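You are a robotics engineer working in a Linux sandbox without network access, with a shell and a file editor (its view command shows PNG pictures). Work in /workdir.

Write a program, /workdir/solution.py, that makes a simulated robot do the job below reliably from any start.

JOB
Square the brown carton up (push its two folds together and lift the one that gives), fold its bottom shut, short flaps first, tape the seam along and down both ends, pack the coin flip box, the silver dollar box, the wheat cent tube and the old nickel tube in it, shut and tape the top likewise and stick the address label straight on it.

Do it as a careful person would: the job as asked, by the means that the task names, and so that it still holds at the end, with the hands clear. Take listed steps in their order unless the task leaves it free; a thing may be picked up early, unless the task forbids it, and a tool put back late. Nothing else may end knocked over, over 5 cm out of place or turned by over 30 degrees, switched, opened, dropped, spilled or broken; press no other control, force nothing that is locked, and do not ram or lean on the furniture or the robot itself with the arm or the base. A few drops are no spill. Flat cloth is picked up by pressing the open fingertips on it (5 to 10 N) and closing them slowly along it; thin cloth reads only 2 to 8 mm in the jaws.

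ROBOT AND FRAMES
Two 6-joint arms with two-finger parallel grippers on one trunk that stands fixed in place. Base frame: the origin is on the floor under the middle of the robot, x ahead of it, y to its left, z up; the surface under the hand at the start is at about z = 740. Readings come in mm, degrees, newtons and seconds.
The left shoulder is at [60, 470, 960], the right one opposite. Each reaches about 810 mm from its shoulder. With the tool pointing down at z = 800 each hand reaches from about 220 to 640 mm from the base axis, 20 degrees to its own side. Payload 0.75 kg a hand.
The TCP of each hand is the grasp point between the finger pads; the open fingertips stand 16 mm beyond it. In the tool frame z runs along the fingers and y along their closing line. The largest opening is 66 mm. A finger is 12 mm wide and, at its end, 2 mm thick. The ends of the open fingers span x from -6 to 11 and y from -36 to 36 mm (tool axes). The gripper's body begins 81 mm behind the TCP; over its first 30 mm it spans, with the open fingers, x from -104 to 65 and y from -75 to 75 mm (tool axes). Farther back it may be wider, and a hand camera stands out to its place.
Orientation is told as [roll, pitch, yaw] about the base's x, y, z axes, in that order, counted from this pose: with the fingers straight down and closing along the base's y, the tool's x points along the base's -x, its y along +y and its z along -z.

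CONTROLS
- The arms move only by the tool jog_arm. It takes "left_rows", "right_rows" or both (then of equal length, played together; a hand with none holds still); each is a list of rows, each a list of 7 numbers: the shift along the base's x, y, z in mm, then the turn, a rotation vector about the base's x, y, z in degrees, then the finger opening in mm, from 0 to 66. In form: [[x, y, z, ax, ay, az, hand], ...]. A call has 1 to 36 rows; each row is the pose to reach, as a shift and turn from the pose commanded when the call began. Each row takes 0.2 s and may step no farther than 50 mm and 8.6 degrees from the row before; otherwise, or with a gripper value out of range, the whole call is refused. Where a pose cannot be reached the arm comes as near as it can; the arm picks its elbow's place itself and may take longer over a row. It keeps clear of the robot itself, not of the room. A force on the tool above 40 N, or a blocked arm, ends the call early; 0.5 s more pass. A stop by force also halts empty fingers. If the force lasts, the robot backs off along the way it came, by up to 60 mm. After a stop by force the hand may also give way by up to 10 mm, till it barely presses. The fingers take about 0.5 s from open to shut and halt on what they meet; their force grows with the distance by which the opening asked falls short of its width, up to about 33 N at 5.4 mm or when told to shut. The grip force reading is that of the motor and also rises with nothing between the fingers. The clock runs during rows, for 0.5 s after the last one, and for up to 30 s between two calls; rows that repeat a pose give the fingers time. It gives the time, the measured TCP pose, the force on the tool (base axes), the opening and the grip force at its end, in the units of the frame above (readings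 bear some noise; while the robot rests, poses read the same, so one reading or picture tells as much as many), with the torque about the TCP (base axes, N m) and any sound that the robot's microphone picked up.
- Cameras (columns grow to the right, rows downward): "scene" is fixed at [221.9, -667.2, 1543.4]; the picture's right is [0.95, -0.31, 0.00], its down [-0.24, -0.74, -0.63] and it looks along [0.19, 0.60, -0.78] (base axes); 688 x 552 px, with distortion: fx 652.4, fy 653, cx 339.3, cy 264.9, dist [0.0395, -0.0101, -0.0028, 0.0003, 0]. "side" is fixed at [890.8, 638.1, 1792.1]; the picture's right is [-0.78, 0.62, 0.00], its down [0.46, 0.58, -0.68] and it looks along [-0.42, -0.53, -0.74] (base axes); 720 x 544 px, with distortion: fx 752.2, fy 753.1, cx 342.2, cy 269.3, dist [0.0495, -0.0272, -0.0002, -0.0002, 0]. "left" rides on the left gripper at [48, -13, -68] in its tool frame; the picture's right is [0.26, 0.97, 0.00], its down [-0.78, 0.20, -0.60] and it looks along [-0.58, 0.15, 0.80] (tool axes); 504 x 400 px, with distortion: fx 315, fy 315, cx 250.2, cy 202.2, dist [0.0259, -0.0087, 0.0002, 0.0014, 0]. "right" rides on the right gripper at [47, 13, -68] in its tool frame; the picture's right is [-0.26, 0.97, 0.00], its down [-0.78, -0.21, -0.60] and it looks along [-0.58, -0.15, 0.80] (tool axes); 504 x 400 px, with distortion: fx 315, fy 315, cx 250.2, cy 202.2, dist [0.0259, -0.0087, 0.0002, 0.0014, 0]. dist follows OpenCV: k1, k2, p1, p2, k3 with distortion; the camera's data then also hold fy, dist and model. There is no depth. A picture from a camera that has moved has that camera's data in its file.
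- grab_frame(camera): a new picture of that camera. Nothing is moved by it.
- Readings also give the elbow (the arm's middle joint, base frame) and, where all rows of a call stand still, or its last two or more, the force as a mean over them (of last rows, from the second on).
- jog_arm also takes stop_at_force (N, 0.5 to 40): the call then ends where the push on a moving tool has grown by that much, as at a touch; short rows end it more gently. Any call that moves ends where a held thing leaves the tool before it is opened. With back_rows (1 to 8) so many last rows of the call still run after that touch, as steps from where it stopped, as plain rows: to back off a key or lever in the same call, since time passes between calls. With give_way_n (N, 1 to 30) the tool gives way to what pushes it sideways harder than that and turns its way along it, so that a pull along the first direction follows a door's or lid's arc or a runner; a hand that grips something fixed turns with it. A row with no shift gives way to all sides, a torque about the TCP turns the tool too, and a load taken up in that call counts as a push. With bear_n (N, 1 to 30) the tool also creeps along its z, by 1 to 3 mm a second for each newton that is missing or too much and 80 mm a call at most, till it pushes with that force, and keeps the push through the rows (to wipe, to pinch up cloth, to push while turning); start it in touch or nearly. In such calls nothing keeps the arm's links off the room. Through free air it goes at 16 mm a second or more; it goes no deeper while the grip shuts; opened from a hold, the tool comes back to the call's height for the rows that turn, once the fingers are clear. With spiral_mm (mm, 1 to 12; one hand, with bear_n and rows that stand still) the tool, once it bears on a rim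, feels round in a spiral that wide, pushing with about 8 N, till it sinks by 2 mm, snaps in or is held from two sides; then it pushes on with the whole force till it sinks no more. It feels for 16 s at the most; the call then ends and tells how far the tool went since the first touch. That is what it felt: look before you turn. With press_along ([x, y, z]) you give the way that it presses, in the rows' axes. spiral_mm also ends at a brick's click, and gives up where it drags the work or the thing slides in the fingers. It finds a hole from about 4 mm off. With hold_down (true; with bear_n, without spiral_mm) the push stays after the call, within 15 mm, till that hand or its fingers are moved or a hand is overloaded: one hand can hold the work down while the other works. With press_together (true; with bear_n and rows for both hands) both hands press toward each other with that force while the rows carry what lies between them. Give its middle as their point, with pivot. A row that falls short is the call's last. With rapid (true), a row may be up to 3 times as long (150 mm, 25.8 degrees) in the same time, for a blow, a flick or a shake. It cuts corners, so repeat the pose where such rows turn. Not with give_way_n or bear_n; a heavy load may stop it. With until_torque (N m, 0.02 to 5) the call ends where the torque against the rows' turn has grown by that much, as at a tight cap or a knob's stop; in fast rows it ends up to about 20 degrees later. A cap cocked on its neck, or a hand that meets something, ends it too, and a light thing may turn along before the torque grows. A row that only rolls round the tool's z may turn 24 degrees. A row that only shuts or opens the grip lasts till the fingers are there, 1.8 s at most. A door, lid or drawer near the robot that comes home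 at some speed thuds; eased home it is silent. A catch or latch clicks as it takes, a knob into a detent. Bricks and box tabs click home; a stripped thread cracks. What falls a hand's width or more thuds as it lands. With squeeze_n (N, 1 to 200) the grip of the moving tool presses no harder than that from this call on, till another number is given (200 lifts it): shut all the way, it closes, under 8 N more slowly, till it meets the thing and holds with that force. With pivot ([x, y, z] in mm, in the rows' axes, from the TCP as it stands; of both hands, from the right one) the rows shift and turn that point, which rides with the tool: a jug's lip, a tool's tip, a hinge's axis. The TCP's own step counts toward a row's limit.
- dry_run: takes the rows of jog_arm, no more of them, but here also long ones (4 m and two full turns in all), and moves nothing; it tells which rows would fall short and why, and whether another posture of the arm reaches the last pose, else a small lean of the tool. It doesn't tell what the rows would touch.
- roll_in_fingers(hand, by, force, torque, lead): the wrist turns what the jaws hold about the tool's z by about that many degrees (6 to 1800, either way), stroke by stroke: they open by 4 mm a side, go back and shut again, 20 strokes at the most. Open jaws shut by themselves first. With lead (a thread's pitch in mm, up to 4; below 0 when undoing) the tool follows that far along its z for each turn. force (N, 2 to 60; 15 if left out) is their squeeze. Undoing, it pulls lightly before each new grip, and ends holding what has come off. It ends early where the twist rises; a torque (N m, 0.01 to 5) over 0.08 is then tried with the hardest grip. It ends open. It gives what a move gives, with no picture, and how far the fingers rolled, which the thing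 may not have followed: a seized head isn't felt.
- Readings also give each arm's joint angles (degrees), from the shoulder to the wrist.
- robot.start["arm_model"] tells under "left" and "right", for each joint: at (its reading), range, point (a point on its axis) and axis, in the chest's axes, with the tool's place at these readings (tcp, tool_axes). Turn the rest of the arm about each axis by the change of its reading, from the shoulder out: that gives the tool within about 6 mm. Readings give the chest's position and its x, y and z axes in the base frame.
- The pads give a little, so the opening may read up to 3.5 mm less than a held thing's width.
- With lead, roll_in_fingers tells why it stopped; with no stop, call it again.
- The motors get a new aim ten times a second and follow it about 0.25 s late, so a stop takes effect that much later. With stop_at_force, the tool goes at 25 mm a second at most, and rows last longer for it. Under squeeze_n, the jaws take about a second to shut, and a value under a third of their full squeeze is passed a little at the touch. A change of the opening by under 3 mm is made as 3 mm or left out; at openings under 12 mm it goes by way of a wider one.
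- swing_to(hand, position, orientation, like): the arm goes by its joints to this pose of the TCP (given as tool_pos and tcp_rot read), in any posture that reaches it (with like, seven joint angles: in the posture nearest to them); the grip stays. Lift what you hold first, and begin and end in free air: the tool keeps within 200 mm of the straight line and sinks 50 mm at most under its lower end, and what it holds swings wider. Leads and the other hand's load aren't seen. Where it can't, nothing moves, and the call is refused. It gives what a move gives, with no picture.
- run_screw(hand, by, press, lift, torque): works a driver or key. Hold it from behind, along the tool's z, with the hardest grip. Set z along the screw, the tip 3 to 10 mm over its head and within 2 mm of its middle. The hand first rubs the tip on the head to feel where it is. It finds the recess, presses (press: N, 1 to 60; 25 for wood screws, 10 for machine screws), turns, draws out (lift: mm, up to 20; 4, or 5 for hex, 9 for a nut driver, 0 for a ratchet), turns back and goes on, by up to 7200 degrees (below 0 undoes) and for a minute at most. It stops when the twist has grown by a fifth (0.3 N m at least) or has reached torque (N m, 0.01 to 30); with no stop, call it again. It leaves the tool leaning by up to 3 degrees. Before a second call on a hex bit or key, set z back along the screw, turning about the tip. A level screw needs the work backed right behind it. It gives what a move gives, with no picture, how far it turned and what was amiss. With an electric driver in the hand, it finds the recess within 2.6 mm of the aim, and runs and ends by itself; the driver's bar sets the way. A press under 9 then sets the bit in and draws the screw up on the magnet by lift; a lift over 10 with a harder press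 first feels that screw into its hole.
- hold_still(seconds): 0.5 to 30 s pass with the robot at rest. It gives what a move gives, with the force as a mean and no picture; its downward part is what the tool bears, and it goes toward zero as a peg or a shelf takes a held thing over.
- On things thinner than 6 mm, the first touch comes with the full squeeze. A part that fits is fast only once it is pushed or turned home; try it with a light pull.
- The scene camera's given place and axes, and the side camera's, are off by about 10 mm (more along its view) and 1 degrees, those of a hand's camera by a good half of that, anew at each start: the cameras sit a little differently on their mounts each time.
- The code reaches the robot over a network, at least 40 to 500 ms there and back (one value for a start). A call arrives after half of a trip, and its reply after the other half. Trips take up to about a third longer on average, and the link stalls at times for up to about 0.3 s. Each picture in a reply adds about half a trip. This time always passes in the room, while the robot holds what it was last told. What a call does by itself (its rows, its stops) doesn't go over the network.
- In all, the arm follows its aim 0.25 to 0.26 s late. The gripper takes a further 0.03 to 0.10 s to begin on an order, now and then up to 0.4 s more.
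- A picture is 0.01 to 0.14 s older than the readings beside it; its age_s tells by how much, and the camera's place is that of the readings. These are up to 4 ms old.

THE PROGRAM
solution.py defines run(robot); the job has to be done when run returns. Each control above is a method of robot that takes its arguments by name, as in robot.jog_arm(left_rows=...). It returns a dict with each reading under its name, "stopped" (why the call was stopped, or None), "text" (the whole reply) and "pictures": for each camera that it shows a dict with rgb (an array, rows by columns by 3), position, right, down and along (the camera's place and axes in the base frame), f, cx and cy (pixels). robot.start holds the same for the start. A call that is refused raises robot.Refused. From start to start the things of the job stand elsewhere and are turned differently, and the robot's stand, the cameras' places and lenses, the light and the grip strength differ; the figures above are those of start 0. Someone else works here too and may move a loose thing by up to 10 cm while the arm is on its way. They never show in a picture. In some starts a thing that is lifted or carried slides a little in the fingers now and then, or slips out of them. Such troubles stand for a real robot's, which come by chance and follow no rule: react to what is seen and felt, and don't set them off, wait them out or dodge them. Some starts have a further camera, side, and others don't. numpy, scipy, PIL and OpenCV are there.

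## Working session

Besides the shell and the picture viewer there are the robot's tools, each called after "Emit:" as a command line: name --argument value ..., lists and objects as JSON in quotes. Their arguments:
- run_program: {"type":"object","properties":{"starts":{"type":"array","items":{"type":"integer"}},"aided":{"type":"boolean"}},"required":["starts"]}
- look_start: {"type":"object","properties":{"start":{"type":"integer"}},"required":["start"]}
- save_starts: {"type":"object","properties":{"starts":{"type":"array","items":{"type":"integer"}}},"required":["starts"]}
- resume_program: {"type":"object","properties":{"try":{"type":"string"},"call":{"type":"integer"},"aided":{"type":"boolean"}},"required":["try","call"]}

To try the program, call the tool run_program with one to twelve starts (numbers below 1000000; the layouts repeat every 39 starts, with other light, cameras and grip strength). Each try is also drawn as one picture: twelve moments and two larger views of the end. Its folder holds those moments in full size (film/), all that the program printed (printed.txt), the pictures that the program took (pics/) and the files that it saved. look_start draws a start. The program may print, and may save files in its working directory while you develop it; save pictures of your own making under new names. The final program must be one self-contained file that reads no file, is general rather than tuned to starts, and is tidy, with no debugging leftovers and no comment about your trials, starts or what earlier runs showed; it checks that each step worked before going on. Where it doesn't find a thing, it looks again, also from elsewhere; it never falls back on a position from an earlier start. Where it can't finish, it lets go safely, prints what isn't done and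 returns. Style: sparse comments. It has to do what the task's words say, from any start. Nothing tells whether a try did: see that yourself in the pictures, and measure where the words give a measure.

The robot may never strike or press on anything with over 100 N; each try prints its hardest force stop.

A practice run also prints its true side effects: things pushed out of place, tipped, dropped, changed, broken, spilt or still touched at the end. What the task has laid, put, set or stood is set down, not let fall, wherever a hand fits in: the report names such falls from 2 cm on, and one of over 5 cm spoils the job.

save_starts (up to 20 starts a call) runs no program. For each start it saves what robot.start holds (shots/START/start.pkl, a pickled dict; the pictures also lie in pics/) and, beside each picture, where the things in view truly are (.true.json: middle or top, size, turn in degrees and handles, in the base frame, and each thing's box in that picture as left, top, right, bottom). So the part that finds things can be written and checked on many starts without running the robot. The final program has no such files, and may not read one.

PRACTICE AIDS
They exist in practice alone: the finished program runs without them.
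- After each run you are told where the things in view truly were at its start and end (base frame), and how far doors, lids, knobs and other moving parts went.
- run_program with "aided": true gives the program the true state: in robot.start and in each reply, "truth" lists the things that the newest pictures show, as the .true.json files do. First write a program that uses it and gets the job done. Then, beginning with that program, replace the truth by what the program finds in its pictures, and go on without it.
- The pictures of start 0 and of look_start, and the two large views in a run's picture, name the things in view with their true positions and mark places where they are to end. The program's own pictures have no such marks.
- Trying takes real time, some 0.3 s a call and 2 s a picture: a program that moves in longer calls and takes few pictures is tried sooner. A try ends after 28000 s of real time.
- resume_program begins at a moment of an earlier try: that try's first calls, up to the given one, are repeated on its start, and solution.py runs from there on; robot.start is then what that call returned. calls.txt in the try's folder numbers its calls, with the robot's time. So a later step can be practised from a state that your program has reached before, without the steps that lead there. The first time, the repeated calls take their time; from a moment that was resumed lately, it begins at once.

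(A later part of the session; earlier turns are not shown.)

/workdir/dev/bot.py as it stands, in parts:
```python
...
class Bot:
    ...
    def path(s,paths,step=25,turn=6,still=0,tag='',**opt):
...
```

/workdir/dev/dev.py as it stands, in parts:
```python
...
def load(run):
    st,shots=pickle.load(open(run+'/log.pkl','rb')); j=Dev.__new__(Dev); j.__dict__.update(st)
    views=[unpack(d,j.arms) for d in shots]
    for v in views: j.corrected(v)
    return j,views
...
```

```bash
cd /workdir; cat src/f_job.py; cat dev/dev.py; cat tools/res.sh tools/o.sh tools/build.py tools/sub.py; ls; ls tools
```

```text
# ---------------------------------------------------------------- finding things

SURVEY = {
    'left': ((-43, -27, 137, -70, 31, 95), (-20, 28, 82, -64, 74, 41), (-2, 30, 80, -59, 74, 63),
             (-4, 18, 71, -65, 62, -85), (-7, -21, 107, -46, 89, -43), (-58, 17, 93, 68, 52, -57),
             (-61, -3, 121, 37, 72, -8), (-58, 5, 89, 50, 60, 118), (-55, 7, 92, 45, 29, 127)),
    'right': ((47, 20, 85, -39, 86, 30), (61, 18, 78, -37, 96, 37), (0, 20, 66, 35, 87, 52),
              (-14, -15, 105, 0, 100, 0), (-12, 10, 138, -43, -73, 129), (51, 20, 115, 43, -52, 48),
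              (27, 14, 90, -29, 25, -85), (-3, 28, 81, 67, 90, -40), (-28, -6, 120, 25, 100, -33),
              (3, -33, 142, 61, 46, -101))}

# Each thing's shape, the lowest and highest x, y and azimuth to try, the steps between, and the least match.
Sought = namedtuple('Sought', 'shape low high step least')
SOUGHT = {'table edge': Sought(lying(TABLE_EDGE), (100, 0, -8), (400, 0, 8), (4, 1, .5), 15),
          'leaflet': Sought(lying(LEAFLET), (480, -520, -40), (860, 150, 40), (12, 16, 4), 20),
          'carton': Sought(lying(FLAT), (280, -460, -140), (660, 60, -40), (10, 10, 4), 7),
          'gun': Sought(lying(GUN, 769), (180, -820, -70), (660, -250, 100), (14, 14, 10), 15),
          'feeder': Sought(lying(FEEDER), (400, -120, -70), (780, 420, 70), (10, 10, 10), 15),
          'board': Sought(lying(BOARD), (230, -80, 0), (600, 460, 172), (14, 14, 8), 10)}
for good, (colour, size) in GOODS.items():
    SOUGHT[good] = Sought(lying(parcel(colour, size)), (180, -180, 0, 745), (640, 500, 160, 745), (12, 12, 20, 4), 14)


class Finder(Planner):
    def __init__(self, robot):
        super().__init__(robot)
        self.fixed_cameras = [name for name in robot.start['pictures'] if name not in ('left', 'right')]
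        self.fixes, self.woods = {}, {}

    def picture(self, name):
        return self.corrected(View(name, self.call('grab_frame', camera=name)['pictures'][name], self))

    def corrected(self, view):
        view.eye, view.axes = view.placed(self.fixes.get(view.name, np.zeros(12)))
        view.wood = self.woods.get(view.name, view.wood)
        return view

    def pictures(self, *arms):
        return [self.picture(name) for name in [arm.name for arm in arms] + self.fixed_cameras]

    def survey(self):
        """Shows the table to the cameras from many sides, calibrates arms and cameras by it and finds the things."""
        self.things['unseen'] = [block(vec(600, 0, TABLE), 0, (800, 1800, 100))]
        self.put('leaflet', vec(560, -200, 0))
        self.things['leaflet'] = [b._replace(half=b.half + 240 * Y) for b in self.things['leaflet']]
        for arm in self.arms:
            self.swing(arm, arm.goal + vec(0, -2, 1, 0, 0, 0))
        self.park()
        views = self.pictures(*self.arms)
        for arm in self.arms:
            for posture in SURVEY[arm.name]:
                self.travel(arm, vec(*posture), rest=2)
                views.append(self.picture(arm.name))
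            views += self.pictures()
            self.park(arm)
        tracks = feature_tracks(views)
        self.calibrate(views, tracks)
        tops = []
        for name, height in (('feeder', 815), ('coin flip box', 788), ('silver dollar box', 774)):
            found = self.seek(name, views)
            tops += [level(found.pose, height)] * int(found.match > SOUGHT[name].least)
        self.calibrate(views, tracks, tops)
        for arm in self.arms:
            arm.offset = self.fixes[arm.name][:6]
            arm.goal = arm.goal + arm.offset
        missing = [name for name in SOUGHT if not self.recognise(name, views)]
        for name in missing:
            self.locate(name, near=False)
        del self.things['unseen']

    def calibrate(self, views, tracks, tops=()):
        self.fixes = calibrate(views, tracks, tops)
        if 'left' not in self.fixes or 'right' not in self.fixes:
            raise Failed('a hand camera could not be calibrated')
        table = lattice(range(350, 600, 10), range(-600, 300, 10), [TABLE])
        for name in {view.name for view in views}:
            own = [self.corrected(view) for view in views if view.name == name]
            self.woods[name] = np.median(np.vstack([v.rgb[v.pixels(table)][v.clear[v.pixels(table)] > 0] for v in own]), 0)
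        for view in views:
            self.corrected(view).cache = {key: view.cache[key] for key in view.cache if not isinstance(key, tuple)}

    def seek(self, name, views, reach=None):
        shape, low, high, step, _ = SOUGHT[name]
        low, high, step = np.array([low, high, step], float)
        if reach:
            low[:2], high[:2] = self.places[name][:2] - reach, self.places[name][:2] + reach
        return search(views, shape, lattice(*map(np.arange, low, high + step / 2, step)), 0.6 * step)

    def recognise(self, name, views, reach=None):
        found = self.seek(name, views, reach)
        if found.match < SOUGHT[name].least:
            return False
        self.put(name, np.r_[found.pose, GOODS[name][1]] if name in GOODS else found.pose)
        return True

    def view_from(self, arm, target, turn=0, distance=380):
        """A picture of a point by a hand's camera, from the side of its own shoulder or turned from there."""
        facing = azimuth_of(target - arm.shoulder) + turn

        def way(choice):
            return looking(arm, target, distance + choice[2], facing + choice[0], choice[1])

        def parts(choice):
            yield self.ease(arm, [way(choice)], ignore=(), fingers=True, held=arm.held)
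            yield self.room(arm, arm.solve(*way(choice)[:2])[None], arm.width)[0] / 30 if slack(arm.solve(*way(choice)[:2])) > 0 else -1

        choice, ease = cheapest(lattice(range(-40, 41, 10), (35, 45, 55, 65), (0, 60, 120)), parts,
                                lambda c: abs(c[0]) / 100 + abs(c[1] - 52) / 100 + c[2] / 400)
        if ease <= 0:
            return []
        if abs(arm.solve(*way(choice)[:2]) - arm.goal).max() > 12 or not arm.idle:
            self.travel(arm, way(choice), rest=2)
        arm.idle = True
        return [self.picture(arm.name)]

    def looks(self, target, arms, distance=380):
        """Views of a point, more and from further sides each time that they are asked for."""
        views = []
        for turns, farther in (((-22, 22), 0), ((50, -50), 100), ((0, 75), 200)):
            for arm in arms:
                for turn in turns[len(arms) - 1:]:
                    views += self.view_from(arm, target, turn * arm.side, distance + farther + 150 * (arm is not arms[-1]))
            views += self.pictures()
            yield views

    def locate(self, name, near=True):
        sought = SOUGHT[name]
        target = level(self.places[name] if near else np.mean([sought.low, sought.high], 0), TABLE + 20)
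        arm = self.left if target[1] > 0 else self.right
        for i, views in enumerate(self.looks(target, [arm], 420)):
            if self.recognise(name, views, 130 if near and i == 0 else None):
                return self.places[name]
        raise Failed(f'the {name} is not to be seen')

    def still_there(self, name, *arms):
        """Looks from where the hands are, and tells whether a thing lies where it was seen last."""
        before = self.places[name]
        if not self.recognise(name, self.pictures(*arms), 130):
            self.locate(name)
            return False
        now = self.places[name]
        return norm(now[:2] - before[:2]) < 12 and abs(wrap(now[2] - before[2], 90 if name in GOODS else 360)) < 8

    def see_sleeve(self, near):
        """The pose of the opened carton that lies on its side."""
        self.things['carton'] = [block(level(near, TABLE), near[2], (330, 250, 160))]
        grid = np.r_[near[:3], 0] + lattice(range(-50, 51, 10), range(-50, 51, 10), range(-12, 13, 4), range(8, 125, 6))
        for views in self.looks(level(near, TABLE + 75), self.arms, 430):
            found = search(views, sleeve, grid, (6, 6, 2.5, 4))
            if found.match > 8:
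                x, y, azimuth, shear = found.pose
                self.things['carton'] = [block(vec(x, y, TABLE) + 75 * cos(shear) * heading(azimuth), azimuth,
                                               (224 + 150 * abs(cos(shear)), 246, 4 + 150 * sin(shear)))]
                return found.pose
        raise Failed('the opened carton is not to be seen')

    def see_gun(self):
        """How the gun sits in the right hand, as the left hand on the seam sees it."""
        found = search([self.picture('left'), self.picture('scene')], held_gun(*self.right.pose),
                       lattice(range(-35, 26, 5), range(-14, 35, 2)), (3, 1.2))
        say('  gun in hand', found.pose, found.match)
        if found.match < 12 or not (-22 < found.pose[0] < 18 and -10 < found.pose[1] < 18):
            raise Failed('the tape gun sits askew in the fingers')
        return gun_grip(found.pose)

    def see_box(self, expected, arms=None, shut=False):
        """The standing carton, sought round the place where it should be and with the flaps that it should have."""
        self.things['carton'] = [expected.block]
        for i, views in enumerate(self.looks(expected.at(0, 0, -10), arms or self.arms)):
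            found = fit_box(views, expected, 50 + 50 * i, shut)
            if found.match > 8:
                self.box = Box(found.pose, expected.height)
                self.things['carton'] = [self.box.block]
                self.views = views
                return self.box
        raise Failed('the carton is not to be seen')


def fit_box(views, expected, reach, shut):
    shape, loose = standing(expected.height), vec(1, 1, 1, 1, *[not shut] * 4)
    shifts = np.arange(-reach, reach + 1, 10)
    grid = expected.pose + lattice(shifts, shifts, np.arange(-reach, reach + 1, 10) / 2, *[[0]] * 5)
    pose = search(views, shape, grid, vec(6, 6, 3, 3, 4, 4, 4, 4) * loose, keep=2).pose
    for i in () if shut else range(4, 8):
        scan = np.tile(pose, (64, 1))
        scan[:, i] = np.linspace(-30, 159, 64)
        pose = scan[scores(views, shape, scan, 2).argmax()]
    return search(views, shape, pose[None], vec(2, 2, 1, 1.5, 2, 2, 2, 2) * loose, keep=1)


def tape_contrast(views, box, points, normal):
    """How much the carton's colour at points of the seam differs from that beside them; nan where unseen."""
    contrast = np.full(len(points), np.nan)
    for view in views:
        rows, columns = view.pixels(points[:, None] + vec(-14, -8, 8, 14, -44, -38, 38, 44)[:, None] * box.across)
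        colour = np.log(cv2.GaussianBlur(view.rgb, (0, 0), 0.8)[rows, columns] + 10.0)
        seen = view.clear[rows, columns].all(1) & (unit(view.eye - points) @ normal > 0.2)
        sides = [norm(np.median(colour[:, :4], 1) - colour[:, side].mean(1)) for side in (slice(4, 6), slice(6, 8))]
        contrast = np.fmax(contrast, np.where(seen, np.minimum(*sides), np.nan))
    return contrast
"""development harness: logging, saving and resuming"""
import sys,pickle,os,time,cv2,numpy as np
sys.path.insert(0,'/workdir/dev')
import sol
from sol import *
np.set_printoptions(precision=1,suppress=True,linewidth=170)
OUT=open('out.txt','a',buffering=1)
def say(*a,**k): print(*a,file=OUT,**k)
sol.say=say
def pack(v):
    d=dict(v.__dict__); d['cache']={}; d['rgb']=cv2.imencode('.png',v.rgb)[1]; d['arm']=v.arm and v.arm.name; d['postures']={a.name:x for a,x in v.postures.items()}; return d
def unpack(d,arms):
    v=View.__new__(View); v.__dict__.update(d); v.rgb=cv2.imdecode(d['rgb'],1); A={a.name:a for a in arms}; v.arm=A.get(d['arm']); v.postures={A[n]:x for n,x in d['postures'].items()}; v.cache={}; return v
class Dev(Job):
    n=0; t=0; truth={}
    def __init__(s,robot):
        super().__init__(robot); s.truth={}; s.shots=[]; s.cases=[]; s.note(robot.start)
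    def note(s,r):
        for t in r.get('truth') or []: s.truth[t['name']]=dict(t,n=s.n)
        s.t=r.get('t',s.t)
    def call(s,control,**k):
        s.n+=1
        try: r=super().call(control,**k)
        except Exception as e: say(f'#{s.n} EXC',control,e); s.n-=0; raise
        s.note(r); s.reply=r
        if 'left_tool_pos' in r: s.last={k:v for k,v in r.items() if k not in('pictures','truth')}
        if r.get('stopped'): say(f'#{s.n} STOP',r['stopped'][:150])
        x=[l for l in r.get('text','').split('\n') if l and not l.startswith(('left_','right_','t:','chest','left joints','right joints','stopped','stops so far','heard'))]
        if x and control!='grab_frame': say(f'#{s.n} TEXT',*[l[:200] for l in x])
        if s.watch and control!='grab_frame': s.peek(*[a for a in s.arms if a.name+'_rows' in k])
        return r
    def play(s,steps,rest=0,**k):
        super().play(steps,rest,**k)
        with open('rests.pkl','ab') as f:
            for a in steps: pickle.dump(dict(n=s.n,arm=a.name,goal=a.goal,sense=a.sense,push=a.push,sent=a.sent,read=a.read,offset=a.offset,rest=rest,held=len(a.held),rows=len(steps[a]),err=a.pose[0]-a.way.p),f)
    watch=()
    def peek(s,*arms):
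        n=s.n; T={}
        for c in s.watch:
            r=s.call('grab_frame',camera=c); T.update({t['name']:t for t in r.get('truth') or []})
            cv2.imwrite(f'w_{n:04d}_{c}.jpg',r['pictures'][c]['rgb'][...,::-1])
        c=T.get('brown carton')
        say(f'#{n}',*[f"{a.name[0]} {a.pose[0]} w{a.opening:.1f} F{vec(*s.last[a.name+'_contact_force'])}" for a in arms],c and (c['centre'],c['yaw'],c['tilt']),' '.join(''.join(w[0] for w in k.split()[2:-1])+'%.0f'%t['now'] for k,t in T.items() if k.endswith('flap')))
    def picture(s,name):
        v=super().picture(name); v.n=s.n; v.truth=s.reply.get('truth'); s.shots.append(pack(v)); return v
    def state(s): return {k:v for k,v in s.__dict__.items() if k not in('robot','shots','reply','views')}
    def fresh(s,views): return {t['name']:t for v in views for t in v.truth or []}
    def recognise(s,name,views,reach=None):
        t0=time.time(); seek=s.seek; got=[]; s.seek=lambda *a:got.append(seek(*a)) or got[0]
        try: ok=super().recognise(name,views,reach)
        finally: del s.seek
        f=got[0]; tr=true_pose(name,s.fresh(views)); e=''
        if tr is not None: e=f.pose[:len(tr)]-tr; e[2]=wrap(e[2],90 if 'dollar' in name else 180 if name in GOODS or name=='board' else 360)
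        s.cases.append(('thing',name,[v.n for v in views],f,tr))
        say(f'#{s.n} {name}',f.pose,'m%.0f'%f.match,'err',e,'' if ok else 'MISSED'); return ok
    def see_box(s,expected,arms=None,**k):
        n=s.n
        try: b=super().see_box(expected,arms,**k)
        finally: s.cases.append(('box',expected,[v['n'] for v in s.shots if v['n']>n]))
        say(f'#{s.n} box',b.pose,'m%.0f'%sol.LAST.match,box_error(b,s.fresh(s.views))); return b
    def see_sleeve(s,near):
        n=s.n
        try: return super().see_sleeve(near)
        finally:
            s.cases.append(('sleeve',near,[v['n'] for v in s.shots if v['n']>n])); T={k:t for k,t in s.truth.items() if t['n']>n}
            say(f'#{s.n} true sleeve m%.0f'%sol.LAST.match,*[(T[k]['centre'],T[k]['yaw'],T[k]['tilt']) for k in T if k=='brown carton'],*[T[k]['now'] for k in T if k.endswith('wall')])
    def go(s,first=0,last=99):
        try:
            for i,step in enumerate(s.steps()):
                if first<=i<=last:
                    t0=time.time(); step(); s.save(str(i)); say(f'== {i} {step.__name__} done, real {time.time()-t0:.0f}')
        except Exception:
            import traceback; say(traceback.format_exc()[-900:])
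        finally: s.dump()
    def save(s,name):
        pickle.dump(s.state(),open(f'st_{name}.pkl','wb')); say('SAVED',name,'call',s.n,'t',s.t,end=' ') 
    def dump(s): pickle.dump((s.state(),s.shots),open('log.pkl','wb'))
def load(run):
    st,shots=pickle.load(open(run+'/log.pkl','rb')); j=Dev.__new__(Dev); j.__dict__.update(st)
    views=[unpack(d,j.arms) for d in shots]
    for v in views: j.corrected(v)
    return j,views
class Fake:
    """stands in for the robot: goes where it is told"""
    Refused=RuntimeError
    def __init__(s,n): s.start=pickle.load(open(f'/workdir/shots/{n}/start.pkl','rb'))
def resume(robot,run,name):
    j=Dev.__new__(Dev); j.__dict__.update(pickle.load(open(f'/workdir/runs/{run}/st_{name}.pkl','rb'))); j.robot=robot; j.shots=[]; j.cases=[]; j.note(robot.start); j.reply=robot.start
    for a in j.arms: a.take(robot.start); a.__dict__.setdefault('trim',np.zeros(6)); a.__dict__.setdefault('idle',True)
    return j
def true_flat(j):
    T={k:t for k,t in j.truth.items() if t['n']==j.n}
    if 'brown carton' in T: t=T['brown carton']; return vec(*t['centre'][:2],t['yaw'])
    t=T['brown carton back wall']; c=np.array(t['centre']); a=unit(level(np.array(t['pivot'])-c)); return vec(*(c-150*a)[:2],azimuth_of(a))

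_search=sol.search
def search_(*a,**k): sol.LAST=_search(*a,**k); return sol.LAST
sol.search=search_
def true_pose(name,T):
    def tr(n,d=0,dyaw=0,key='centre'):
        if n in T: t=T[n]; return vec(*(np.reshape(t[key],-1)+d*heading(t['yaw']+dyaw))[:2],t['yaw']+dyaw)
    if name in GOODS: return np.r_[tr(name,0,90*('tube' in name)),T[name]['foot_top_z'][0]] if name in T else None
    return {'carton':lambda:tr('brown carton',75),'gun':lambda:tr('red tape gun',key='handles'),'feeder':lambda:tr('address label',0,90),'board':lambda:tr('goods board'),'leaflet':lambda:tr('carton leaflet',-95,90)}.get(name,lambda:None)()
def box_error(b,T):
    o={}
    for k,t in T.items():
        if k.endswith(('bottom' if b.height>UPRIGHT else 'top')+' flap'):
            n=min(('left','right','near','far'),key=lambda n:norm(getattr(b,n).hinge-t['pivot'])); f=getattr(b,n); d=f.hinge-t['pivot']
            o[n]=f"{n[0]}{t['now']:.0f}({d@b.along:.0f},{d@b.across:.0f},{d[2]:.0f})"
    return 'true '+' '.join(o[n] for n in('left','right','near','far') if n in o)
# res.sh run state first last [python]
cd /workdir; python3 tools/build.py
cat > solution.py <<X
import sys; sys.path.insert(0,'/workdir/dev')
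from dev import *
def run(robot):
    j=resume(robot,'$1','$2'); ${5:-pass}; j.go($3,$4)
X
for d in /workdir/runs/$1_*; do echo "--- $d"; tail -n ${2:-200} $d/out.txt | tr -s ' ' | cut -c1-200; done
import glob
src='\n\n'.join(open(f).read() for f in sorted(glob.glob('/workdir/src/[a-z]_*.py')))
open('/workdir/dev/sol.py','w').write(src); print(len(src.split('\n')),'lines')
def sub(f,*pairs):
    f='/workdir/'+f; s=open(f).read()
    for a,b in zip(pairs[::2],pairs[1::2]):
        assert s.count(a)==1,(f,a,s.count(a)); s=s.replace(a,b)
    open(f,'w').write(s)
def cut(f,a,b,new):
    """replaces from the start of a up to the start of b"""
    f='/workdir/'+f; s=open(f).read(); assert s.count(a)==1,(f,a,s.count(a)); i=s.index(a); j=s.index(b,i+1) if b else len(s)
    open(f,'w').write(s[:i]+new+s[j:])
dev
pics
runs
shots
solution.py
src
start0
tools
v
ba.py
build.py
crop.py
design.py
dry.py
fitarm.py
gunview.py
hand.py
kp.py
lay.py
layouts.py
mont.py
mosaic.py
o.sh
o2.sh
ortho.py
res.sh
rests.py
show.py
sub.py
tfind.py
tplan.py
w.py
```

```bash
cd /workdir; ls runs | tail -12; head -c 1500 runs/080_start0/calls.txt; echo; wc -l runs/080_start0/calls.txt; tail -5 runs/080_start0/calls.txt | cut -c1-200; grep -h "^.*== " runs/07[0456]_start0/out.txt runs/080_start0/out.txt; du -sh runs; df -h /workdir | tail -1
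```

```text
069_start1
070_start0
071_start0
072_start0
073_start0
074_start0
075_start0
076_start0
077_start0
078_start0
079_start0
080_start0
1 0.9 s swing_to
2 1.8 s swing_to
3 6.0 s jog_arm
4 11.3 s jog_arm
5 11.6 s grab_frame
6 11.8 s grab_frame
7 11.9 s grab_frame
8 12.1 s grab_frame
9 16.1 s jog_arm
10 16.2 s grab_frame
11 19.5 s jog_arm
12 19.7 s grab_frame
13 22.0 s jog_arm
14 22.1 s grab_frame
15 27.2 s jog_arm
16 27.3 s grab_frame
17 30.4 s jog_arm
18 30.5 s grab_frame
19 35.9 s jog_arm
20 36.0 s grab_frame
21 38.9 s jog_arm
22 39.0 s grab_frame
23 43.7 s jog_arm
24 43.8 s grab_frame
25 45.7 s jog_arm
26 45.8 s grab_frame
27 45.9 s grab_frame
28 46.1 s grab_frame
29 51.8 s jog_arm
30 56.4 s jog_arm
31 56.5 s grab_frame
32 58.4 s jog_arm
33 58.5 s grab_frame
34 62.8 s jog_arm
35 62.9 s grab_frame
36 65.8 s jog_arm
37 65.9 s grab_frame
38 70.8 s jog_arm
39 72.2 s swing_to
40 75.4 s jog_arm
41 75.7 s grab_frame
42 79.6 s jog_arm
43 79.7 s grab_frame
44 84.0 s jog_arm
45 85.4 s swing_to
46 92.9 s jog_arm
47 93.0 s grab_frame
48 99.1 s jog_arm
49 99.2 s grab_frame
50 102.3 s jog_arm
51 102.4 s grab_frame
52 106.7 s jog_arm
53 106.8 s grab_frame
54 107.0 s grab_frame
55 107.2 s grab_frame
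56 109.9 s jog_arm
57 144.3 s jog_arm
58 145.9 s jog_arm
59 148.1 s jog_arm
60 149.5 s jog_arm
61 149.6 s grab_frame
62 149.8 s grab_frame
63 150.0 s grab_frame
64 150.1 s grab_frame
65 153.2 s jog_arm
66 154.6 s jog_arm
67 156.0 s jog_arm
68 158.4 s jog_arm
69 163.7 s jog_arm
70 170.6 s jog_arm
71 176.9 s jog_arm
72 184.8 s jog_arm
73 186.0 s jog_arm
74 186.1 s grab_frame
75 188.6 s jog_arm
76 188.7 s grab_frame
77 191.8 s jog
595 runs/080_start0/calls.txt
591 1275.6 s grab_frame
592 1281.8 s jog_arm
593 1282.0 s grab_frame
594 1286.9 s jog_arm
595 1287.0 s grab_frame
SAVED 0 call 56 t 109.9 == 0 survey done, real 174
SAVED 1 call 56 t 109.9 == 1 plan done, real 5
SAVED 2 call 80 t 191.8 == 2 open_sheet done, real 79
    t0=time.time(); step(); s.save(str(i)); say(f'== {i} {step.__name__} done, real {time.time()-t0:.0f}')
SAVED 3 call 99 t 240.0 == 3 stand_up done, real 48
SAVED 4 call 153 t 353.3 == 4 shut_short_flaps done, real 107
SAVED 5 call 177 t 409.0 == 5 shut_long_flaps done, real 59
SAVED 6 call 227 t 536.4 == 6 tape done, real 158
SAVED 7 call 245 t 583.7 == 7 flip done, real 53
SAVED 8 call 402 t 903.4 == 8 pack done, real 324
SAVED 9 call 445 t 994.0 == 9 shut_short_flaps done, real 122
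SAVED 10 call 469 t 1046.4 == 10 shut_long_flaps done, real 78
SAVED 10 call 555 t 1219.8 == 10 take_label done, real 26
SAVED 11 call 591 t 1275.0 == 11 stick_label done, real 86
SAVED 12 call 595 t 1286.9 == 12 park done, real 8
1.7G	runs
/dev/vda        252G  3.2G   78G   4% /
```

```bash
cd /workdir; grep -h "TEXT\|STOP" runs/*/out.txt | sed 's/^#[0-9]* //' | sed 's/[0-9.]\+/N/g' | cut -c1-260 | sort | uniq -c | sort -rn | head -30; grep -h "out of reach" runs/*/out.txt runs/*/printed.txt | head -5 | cut -c1-300; cat runs/080_start0/out.txt | tr -s ' ' | cut -c1-170 | head -60
```

```text
      3 TEXT heard: rip
      2 tN zN r p[ N -N  N] e[N  N N] re[ N -N -N] F[-N -N N] wN gN STOP stopped in row N (right hand): the force on the tool passed its limit at N N (the readings are from after the stop); the commanded pose is now the measured one stops so far: N, the hardest at N N
      2 TEXT heard: rip, rip, rip, rip
      1 tN zN r p[ N -N  N] e[N  N N] re[ N -N -N] F[-N  -N  N] wN gN STOP stopped in row N (right hand): the force on the tool passed its limit at N N (the readings are from after the stop); the commanded pose is now the measured one stops so far: N, the hardest at N
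      1 tN zN r p[ N  -N  N] e[N  N N] re[ N -N -N] F[-N  -N  N] wN gN STOP stopped in row N (right hand): the force on the tool passed its limit at N N (the readings are from after the stop); the commanded pose is now the measured one stops so far: N, the hardest at 
      1 tN zN l p[N N N] e[-N -N  N] re[-N -N  -N] F[-N  N N] wN gN STOP stopped in row N (right hand): the force on the tool passed its limit at N N (the readings are from after the stop); the commanded pose is now the measured one stops so far: N, the hardest at N N
      1 tN zN l p[N N N] e[-N -N   N] re[ N -N  N] F[-N  N   N] wN gN STOP stopped in row N (right hand): the force on the tool passed its limit at N N (the readings are from after the stop); the commanded pose is now the measured one stops so far: N, the hardest at N
      1 tN zN l p[N  N N] e[-N -N  N ] re[-N  -N -N] F[-N  N  N] wN gN STOP stopped in row N (right hand): the force on the tool passed its limit at N N (the readings are from after the stop); the commanded pose is now the measured one stops so far: N, the hardest at 
      1 tN zN l p[N  N N] e[ N -N  N ] re[-N -N -N] F[-N  N N] wN gN STOP stopped in row N (right hand): the force on the tool passed its limit at N N (the readings are from after the stop); the commanded pose is now the measured one stops so far: N, the hardest at N 
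      1 tN z-N r p[ N -N   N] e[N  N N] re[ N -N -N] F[-N -N N] wN gN STOP stopped in row N (right hand): the force on the tool passed its limit at N N (the readings are from after the stop); the commanded pose is now the measured one stops so far: N, the hardest at N
      1 tN z-N l p[N N N] e[ N -N  N ] re[-N -N  N] F[-N  N N] wN gN STOP stopped in row N (right hand): the force on the tool passed its limit at N N (the readings are from after the stop); the commanded pose is now the measured one stops so far: N, the hardest at N 
      1 tN thN r p[ N -N  N] e[ N -N  N] re[ N  -N -N] F[-N   N  N] wN gN STOP stopped in row N (right hand): the force on the tool passed its limit at N N (the readings are from after the stop); the commanded pose is now the measured one stops so far: N, the hardest 
      1 tN FN r p[ N -N   N] e[-N  N  N] re[ N -N -N] F[ -N -N   N ] wN gN STOP stopped in row N (left hand): the arm was blocked (hand on something outside); the commanded pose is now the measured one
      1 tN FN l p[N  N N] e[N N N] re[-N -N  N] F[ N N N] wN gN STOP stopped in row N (left hand): the arm was blocked (hand on something outside); the commanded pose is now the measured one
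      1 tN  r p[N -N  N] e[N N N] re[N N N] F[-N -N  N] wN gN STOP stopped in row N (right hand): the held thing left the tool; the commanded pose is now the measured one
      1 tN  r p[ N -N  N] e[ N -N  N] re[ N -N -N] F[ N -N  N] wN gN STOP stopped in row N (right hand): the force on the tool passed its limit at N N (the readings are from after the stop); the commanded pose is now the measured one stops so far: N, the hardest at N 
      1 tN  r p[ N -N  N ] e[ -N -N  -N ] re[ N  N  -N ] F[ N -N -N ] wN gN STOP stopped in row N (left hand): the force on the tool passed its limit at N N (the readings are from after the stop); the commanded pose is now the measured one
      1 tN  l p[N N  N] e[ N N   N] re[-N -N  N] F[-N  N   N] wN gN STOP stopped in row N (right hand): the force on the tool passed its limit at N N (the readings are from after the stop); the commanded pose is now the measured one stops so far: N, the hardest at N N
      1 tN  l p[N -N  N] e[ N N  N] re[-N -N  N] F[-N  N  N] wN gN STOP stopped in row N (left hand): the force on the tool passed its limit at N N (the readings are from after the stop); the commanded pose is now the measured one
      1 TEXT right hand out of reach, approached as far as the arm can: row N (row N: the arm would meet the other arm; short by N mm and N degrees)
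      1 TEXT heard: snap, rip
      1 TEXT heard: rip, snap, rip, snap
      1 STOP stopped in row N (right hand): the arm was blocked; the commanded pose is now the measured one
#11 t19.7 jm r p[ 609.3 -564.5  973.3] e[  38.2 -236.1  -31.2] re[ 28.1  43.3 -63.1] F[-1.1  0.9 -2.1] w21.8 g33.1  right hand out of reach, approached as far as the arm can: row 15 (row 15: the arm can't take that pose from this posture; short by 6.0 mm and 2.0 degrees)
#418 TEXT right hand out of reach, approached as far as the arm can: row 30 (row 30: the arm would meet the other arm; short by 15.0 mm and 8.0 degrees)
#474 gun [ 377.6 -618.4 18.2] m34 err [-2.4 1.6 1.2] 
 gun in hand [-13.7 30.9] 5.5652175
 TROUBLE present_gun the tape gun sits askew in the fingers
#498 gun [ 390.6 -615.8 20.5] m34 err [-1.4 3.2 1.5] 
 TROUBLE present_gun the tape gun has been moved
#506 gun [ 390. -617.7 19.8] m37 err [-2. 1.3 0.8] 
 gun in hand [2.1 2.7] 20.696833
 heard 5 0
 heard 12 1
 heard 12 2
#539 box [ 434.6 -144.1 131.8 89.4 90. 90. 90. 90. ] m17 true l90(4,23,0) r90(8,21,0) n90(6,23,0) f90(5,21,0)
 tape [nan nan nan nan]
 tape [42. 43. 43. 41. 42. 43. 41. 41. 40. 39. 37. 39. 40. 39. 39. 40. 39. 41. 40. 40. 40.]
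 tape [27. 26. 25. 25.]
[np.float64(1.0), np.float64(1.0), np.float64(1.0)]
SAVED 9 call 539 t 1198.3 #540 l [457.6 132.2 885.8] w66.0 F[ 0.6 -0.8 0.3] ([366.0, -215.0, 790.0], 132.0, 90) rt90 ft90 bt90 lt90
#542 l [456. 132.4 884.2] w36.0 F[ 0.6 -0.4 0.9] ([366.0, -215.0, 790.0], 132.0, 90) rt90 ft90 bt90 lt90
#546 feeder [562. 93.9 -20.7] m48 err [-2. -2.1 0.3] 
#547 l [511.4 112.5 821.9] w36.0 F[-3.6 3.6 2.4] ([366.0, -215.0, 790.0], 132.0, 90) bt90 rt90 ft90 lt90
#549 l [513.2 111.5 833.8] w0.0 F[ 3.8 -2.1 -2.5] ([366.0, -215.0, 790.0], 132.0, 90) bt90 rt90 ft90 lt90
#551 l [476.7 126.1 951.7] w0.0 F[ 4.9 -3.8 -2.4] ([366.0, -215.0, 790.0], 132.0, 90) ft90 rt90 bt90 lt90
SAVED 10 call 555 t 1219.8 == 10 take_label done, real 26
#556 r [ 349. -513.8 1076.5] w49.6 F[ 3.4 -1. 1.8] ([366.0, -215.0, 790.0], 132.0, 90) rt90 bt90 bb90 ft90 lt90
#558 l [ 404. -147.4 967.6] w0.0 F[-0.2 1.6 1.2] ([366.0, -215.0, 790.0], 132.0, 90) ft90 bt90 rt90 lt90 bb90
#560 l [ 387.7 -123.6 866.6] w0.0 F[ 0.6 -1.1 1.6] ([366.0, -215.0, 790.0], 132.0, 90) rt90 bt90 ft90 lt90 bb90
#562 r [ 435.9 -193.2 949.2] w49.6 F[-3. -2.9 -0.6] ([365.0, -215.0, 790.0], 132.0, 90) rt90 bt90 ft90 lt90 bb90
#564 r [ 436.9 -192.7 949.8] w0.0 F[-4.1 -1.9 -1.1] ([365.0, -215.0, 790.0], 132.0, 90) rt90 bt90 ft90 lt90 bb90
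#566 r [ 436.1 -192.5 855.7] w0.0 F[-1.8 -1.6 16.2] ([365.0, -214.0, 790.0], 132.0, 90) rt90 lt90 ft90 bt90 bb90
#568 l [ 386. -123.3 861.9] w13.9 F[ 0.7 -1.1 0.6] ([365.0, -214.0, 790.0], 132.0, 90) rt90 lt90 ft90 bt90 bb90
#570 l [342. -74.3 916.7] w13.9 F[ 1.9 -3.5 -2.8] ([365.0, -214.0, 790.0], 132.0, 90) lt90 ft90 bt90 rt90 bb90
#572 l [ 415.1 408.4 1122.5] w13.9 F[ 3.2 -0.5 1.4] ([365.0, -214.0, 790.0], 132.0, 90) lt90 ft90 bt90 rt90 bb90
#574 r [ 410.8 -165.4 855.8] w0.0 F[-3.4 -3.5 16.3] ([365.0, -214.0, 790.0], 132.0, 90) ft90 bt90 rt90 lt90 bb90
#576 r [ 385. -135.5 856.3] w0.0 F[-1.1 -1.2 15. ] ([365.0, -214.0, 790.0], 132.0, 90) rt90 ft90 bt90 lt90 bb90
#578 r [ 384.1 -136. 933.7] w0.0 F[ 2. 1.2 -1.5] ([365.0, -215.0, 790.0], 133.0, 90) rt90 ft90 bt90 lt90 bb90
#580 l [ 412.3 408.7 1122.8] w66.0 F[ 1.1 -0.5 -0.7] ([365.0, -215.0, 790.0], 133.0, 90) rt90 ft90 bt90 lt90 bb90
#582 r [ 384.3 -135.9 934.8] w66.0 F[ 0.8 0.3 -2. ] ([365.0, -215.0, 790.0], 133.0, 90) rt90 ft90 bt90 lt90 bb90
#584 l [ 165.5 6.2 1154.3] w66.0 F[-0.1 3.7 -1.8] ([365.0, -215.0, 790.0], 133.0, 90) rt90 ft90 bt90 lt90 bb90
#587 r [ 277.9 -172.4 1079.5] w66.0 F[ 0.1 0.2 -3.1] ([365.0, -215.0, 790.0], 133.0, 90) ft90 rt90 bt90 lt90
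#591 box [ 414.5 -162.5 132. 88.3 92.9 66.2 135.9 35.9] m18 true l90(2,-3,0) r90(7,-6,0) n90(4,-3,0) f90(5,-7,0)
SAVED 11 call 591 t 1275.0 == 11 stick_label done, real 86
#592 l [ 415.2 409.6 1124.3] w66.0 F[3.9 0. 2.7] ([365.0, -215.0, 790.0], 133.0, 90) ft90 rt90 bt90 lt90
#594 r [ 349.4 -513.3 1076.9] w66.0 F[ 3.1 -1.1 2.5] ([365.0, -215.0, 790.0], 133.0, 90) lt90 ft90
SAVED 12 call 595 t 1286.9 == 12 park done, real 8
```

```bash
cd /workdir; cat tools/mont.py; cat > /tmp/a.py <<'E'
import sys; sys.path.insert(0,'/workdir/dev')
import os; os.chdir('/tmp')
from dev import *
j,V=load('/workdir/runs/080_start0')
print([(v.n,v.name) for v in V])
ims=[cv2.resize(v.rgb,(504,400)) for v in V if v.n in (535,537,538,539,553,554,555,586,589)]
while len(ims)%3: ims.append(0*ims[0])
cv2.imwrite('/workdir/v/a.jpg',np.vstack([np.hstack(ims[i:i+3]) for i in range(0,len(ims),3)])[...,::-1])
E
python3 /tmp/a.py
```

```text
import sys
from PIL import Image, ImageDraw
def mont(files, out, cols=3, scale=1.0, labels=None):
    ims=[Image.open(f).convert('RGB') if isinstance(f,str) else Image.fromarray(f) for f in files]
    w=int(max(i.width for i in ims)*scale); h=int(max(i.height for i in ims)*scale)
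    rows=(len(ims)+cols-1)//cols
    M=Image.new('RGB',(w*cols,h*rows))
    for k,i in enumerate(ims):
        i=i.resize((int(i.width*scale),int(i.height*scale)),Image.LANCZOS)
        d=ImageDraw.Draw(i); t=labels[k] if labels else (files[k][-34:] if isinstance(files[k],str) else str(k))
        d.rectangle([0,0,6*len(t)+4,12],fill=(0,0,0)); d.text((2,0),t,fill=(255,255,0))
        M.paste(i,((k%cols)*w,(k//cols)*h))
    M.save(out,quality=88)
if __name__=='__main__':
    mont(sys.argv[4:],sys.argv[1],int(sys.argv[2]),float(sys.argv[3]))
[(472, 'right'), (473, 'scene'), (474, 'side'), (483, 'left'), (484, 'scene'), (496, 'right'), (497, 'scene'), (498, 'side'), (504, 'right'), (505, 'scene'), (506, 'side'), (515, 'left'), (516, 'scene'), (535, 'left'), (537, 'right'), (538, 'scene'), (539, 'side'), (544, 'left'), (545, 'scene'), (546, 'side'), (553, 'left'), (554, 'scene'), (555, 'side'), (586, 'left'), (589, 'right'), (590, 'scene'), (591, 'side')]
```

View /workdir/v/a.jpg

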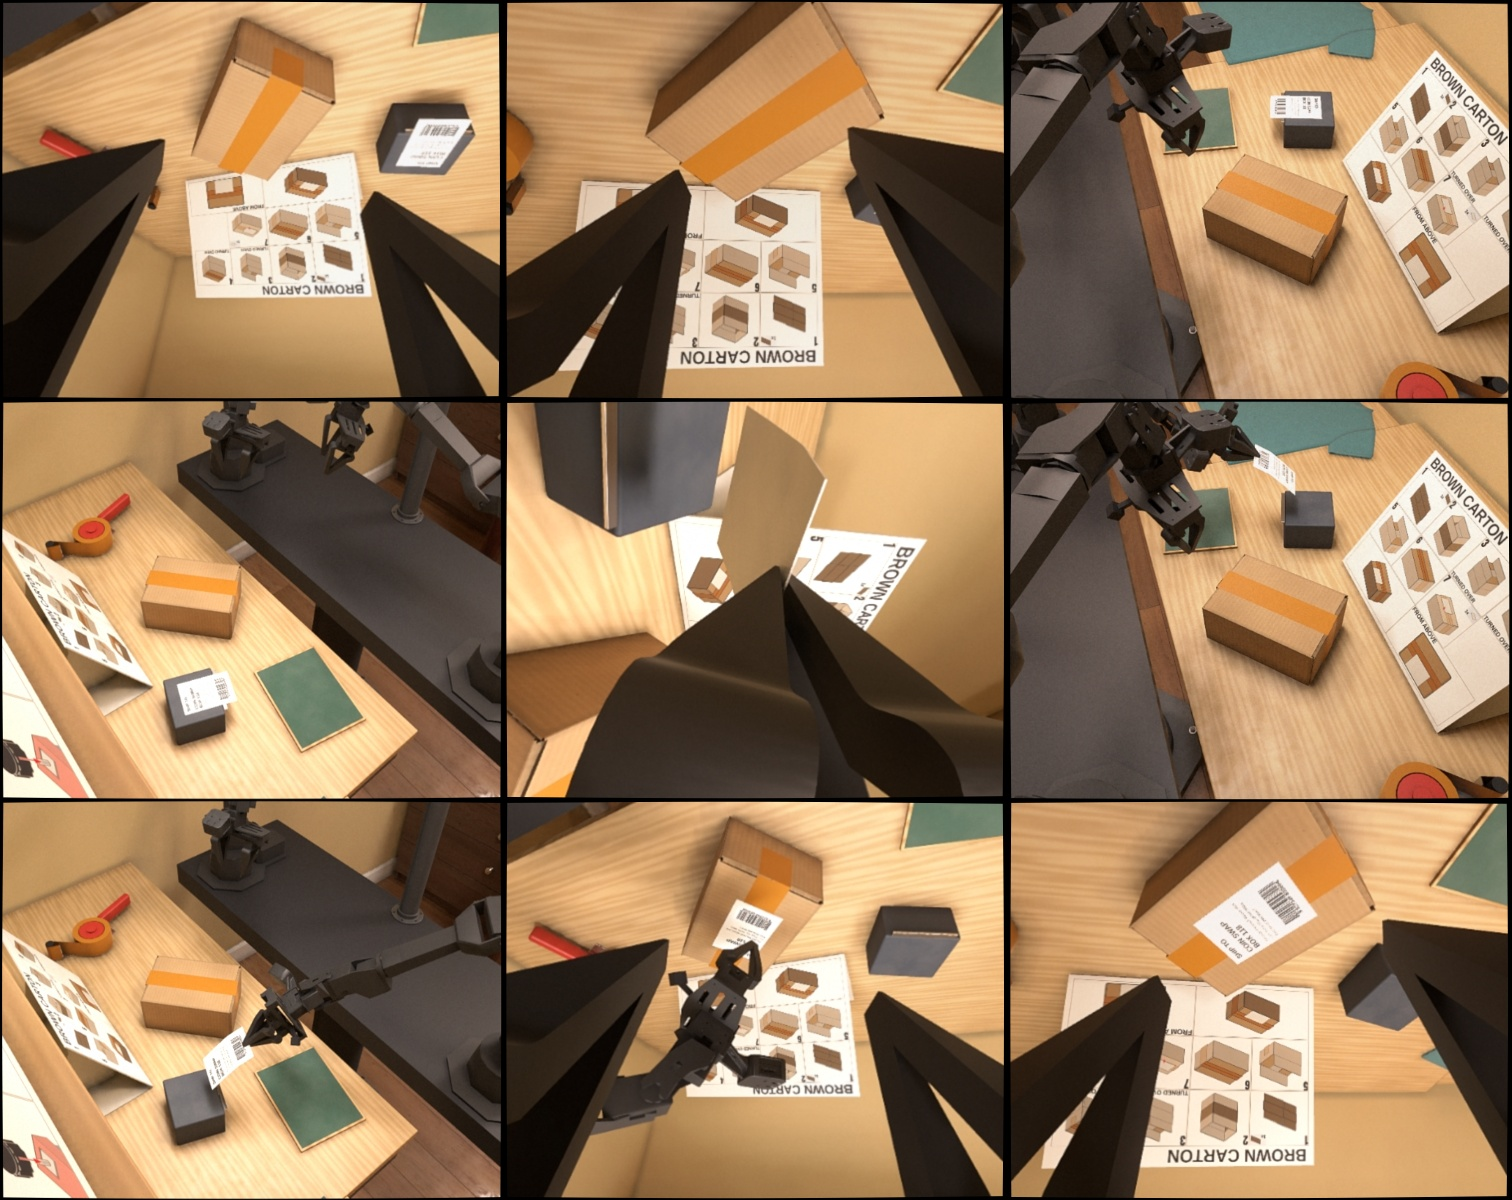

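```bash
cd /workdir; cat > /tmp/a.py <<'E'
import sys; sys.path.insert(0,'/workdir/dev')
import os; os.chdir('/tmp')
from dev import *
j,V=load('/workdir/runs/075_start0')
L=[v for v in V if v.name in('left','right')]
print([(v.n,v.name) for v in L])
ims=[cv2.resize(v.rgb,(504,400)) for v in [L[2],L[4],L[7],L[-3],L[-2],L[-1]]]
while len(ims)%3: ims.append(0*ims[0])
cv2.imwrite('/workdir/v/a.jpg',np.vstack([np.hstack(ims[i:i+3]) for i in range(0,len(ims),3)])[...,::-1])
E
python3 /tmp/a.py; sh tools/o.sh 075 | head -50
```

```text
[(239, 'left'), (241, 'right'), (243, 'right'), (250, 'left'), (263, 'right'), (277, 'left'), (290, 'right'), (304, 'left'), (317, 'right'), (330, 'right'), (343, 'left'), (356, 'right'), (370, 'left'), (383, 'right'), (396, 'left'), (398, 'right'), (400, 'right'), (410, 'left'), (412, 'right'), (414, 'right')]
--- /workdir/runs/075_start0
#245 box [ 422. -161.9 127.3 87.3 1.2 -2.7 1.9 -3. ] m27 true l-0(-0,-3,0) r-0(3,-5,0) n0(2,-3,0) f0(1,-6,0)
SAVED 7 call 245 t 583.7 == 7 flip done, real 53
#252 old nickel tube [364.7 226.4 -12.1 746.5] m34 err [ 0.7 -2.6 -1.1 -1.5] 
#265 old nickel tube [298.1 43.1 60. 739.2] m31 err [-1.9 0.1 -0. -0.8] 
#279 wheat cent tube [376.8 285.4 -12.1 746.1] m34 err [ 0.8 -2.6 -1.1 -1.9] 
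#292 wheat cent tube [298.7 42.2 60. 740.5] m26 err [-1.3 0.2 -0. 0.5] 
#306 coin flip box [390.4 135.5 78.1 747.9] m46 err [ 0.4 -2.5 0.1 -0.1] 
#319 coin flip box [298.4 42. 59.9 740. ] m40 err [-1.6 1. -0.1 0. ] 
 TROUBLE pack_good the coin flip box is not between the fingers
#332 coin flip box [300.8 -18.5 60.1 740.2] m37 err [-1.2 -0.5 0.1 0.2] 
 TROUBLE pack_good the right arm cannot reach that far
#345 coin flip box [301.9 -17.8 60.3 739.4] m37 err [-0.1 0.2 0.3 -0.6] 
#358 coin flip box [298.2 44.2 59.9 740.6] m41 err [-1.8 0.2 -0.1 0.6] 
#372 silver dollar box [300.1 154.7 78. 747.4] m42 err [ 0.1 -1.3 -1. -0.6] 
#385 silver dollar box [297.6 40.7 59.6 738.6] m41 err [-1.4 -0.3 -0.4 -1.4] 
#402 box [ 421.6 -161.9 127.2 86.8 0.5 -2.4 1.8 -4.7] m23 true l-0(-0,-4,0) r-0(4,-6,0) n0(2,-3,0) f-1(2,-6,0)
SAVED 8 call 402 t 903.4 == 8 pack done, real 324
#416 box [ 422. -162.3 127.1 87.4 0.3 60.1 0. -4.7] m24 true l-0(-1,-3,0) r61(3,-6,0) n-1(2,-3,0) f-1(0,-6,0)
#418 TEXT right hand out of reach, approached as far as the arm can: row 30 (row 30: the arm would meet the other arm; short by 15.0 mm and 8.0 degrees)
#419 EXC swing_to it found no way there; nothing moved
 line 419, in swing
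 self.call('swing_to', hand=arm.name, position=p.tolist(), like=np.insert(sent * arm.mirror, 2, 0).tolist(),
 ~~~~~~~~~^^^^^^^^^^^^^^^^^^^^^^^^^^^^^^^^^^^^^^^^^^^^^^^^^^^^^^^^^^^^^^^^^^^^^^^^^^^^^^^^^^^^^^^^^^^^^^^^^^
 orientation=Rotation.from_matrix(R @ DOWN).as_euler('xyz', degrees=True).tolist())
 ^^^^^^^^^^^^^^^^^^^^^^^^^^^^^^^^^^^^^^^^^^^^^^^^^^^^^^^^^^^^^^^^^^^^^^^^^^^^^^^^^^
 File "/workdir/dev/dev.py", line 23, in call
 try: r=super().call(control,**k)
 ~~~~~~~~~~~~^^^^^^^^^^^^^
 File "/workdir/dev/sol.py", line 252, in call
 reply = getattr(self.robot, control)(**arguments)
 ~~~~~~~~~~~~^^
Refused: it found no way there; nothing moved
```

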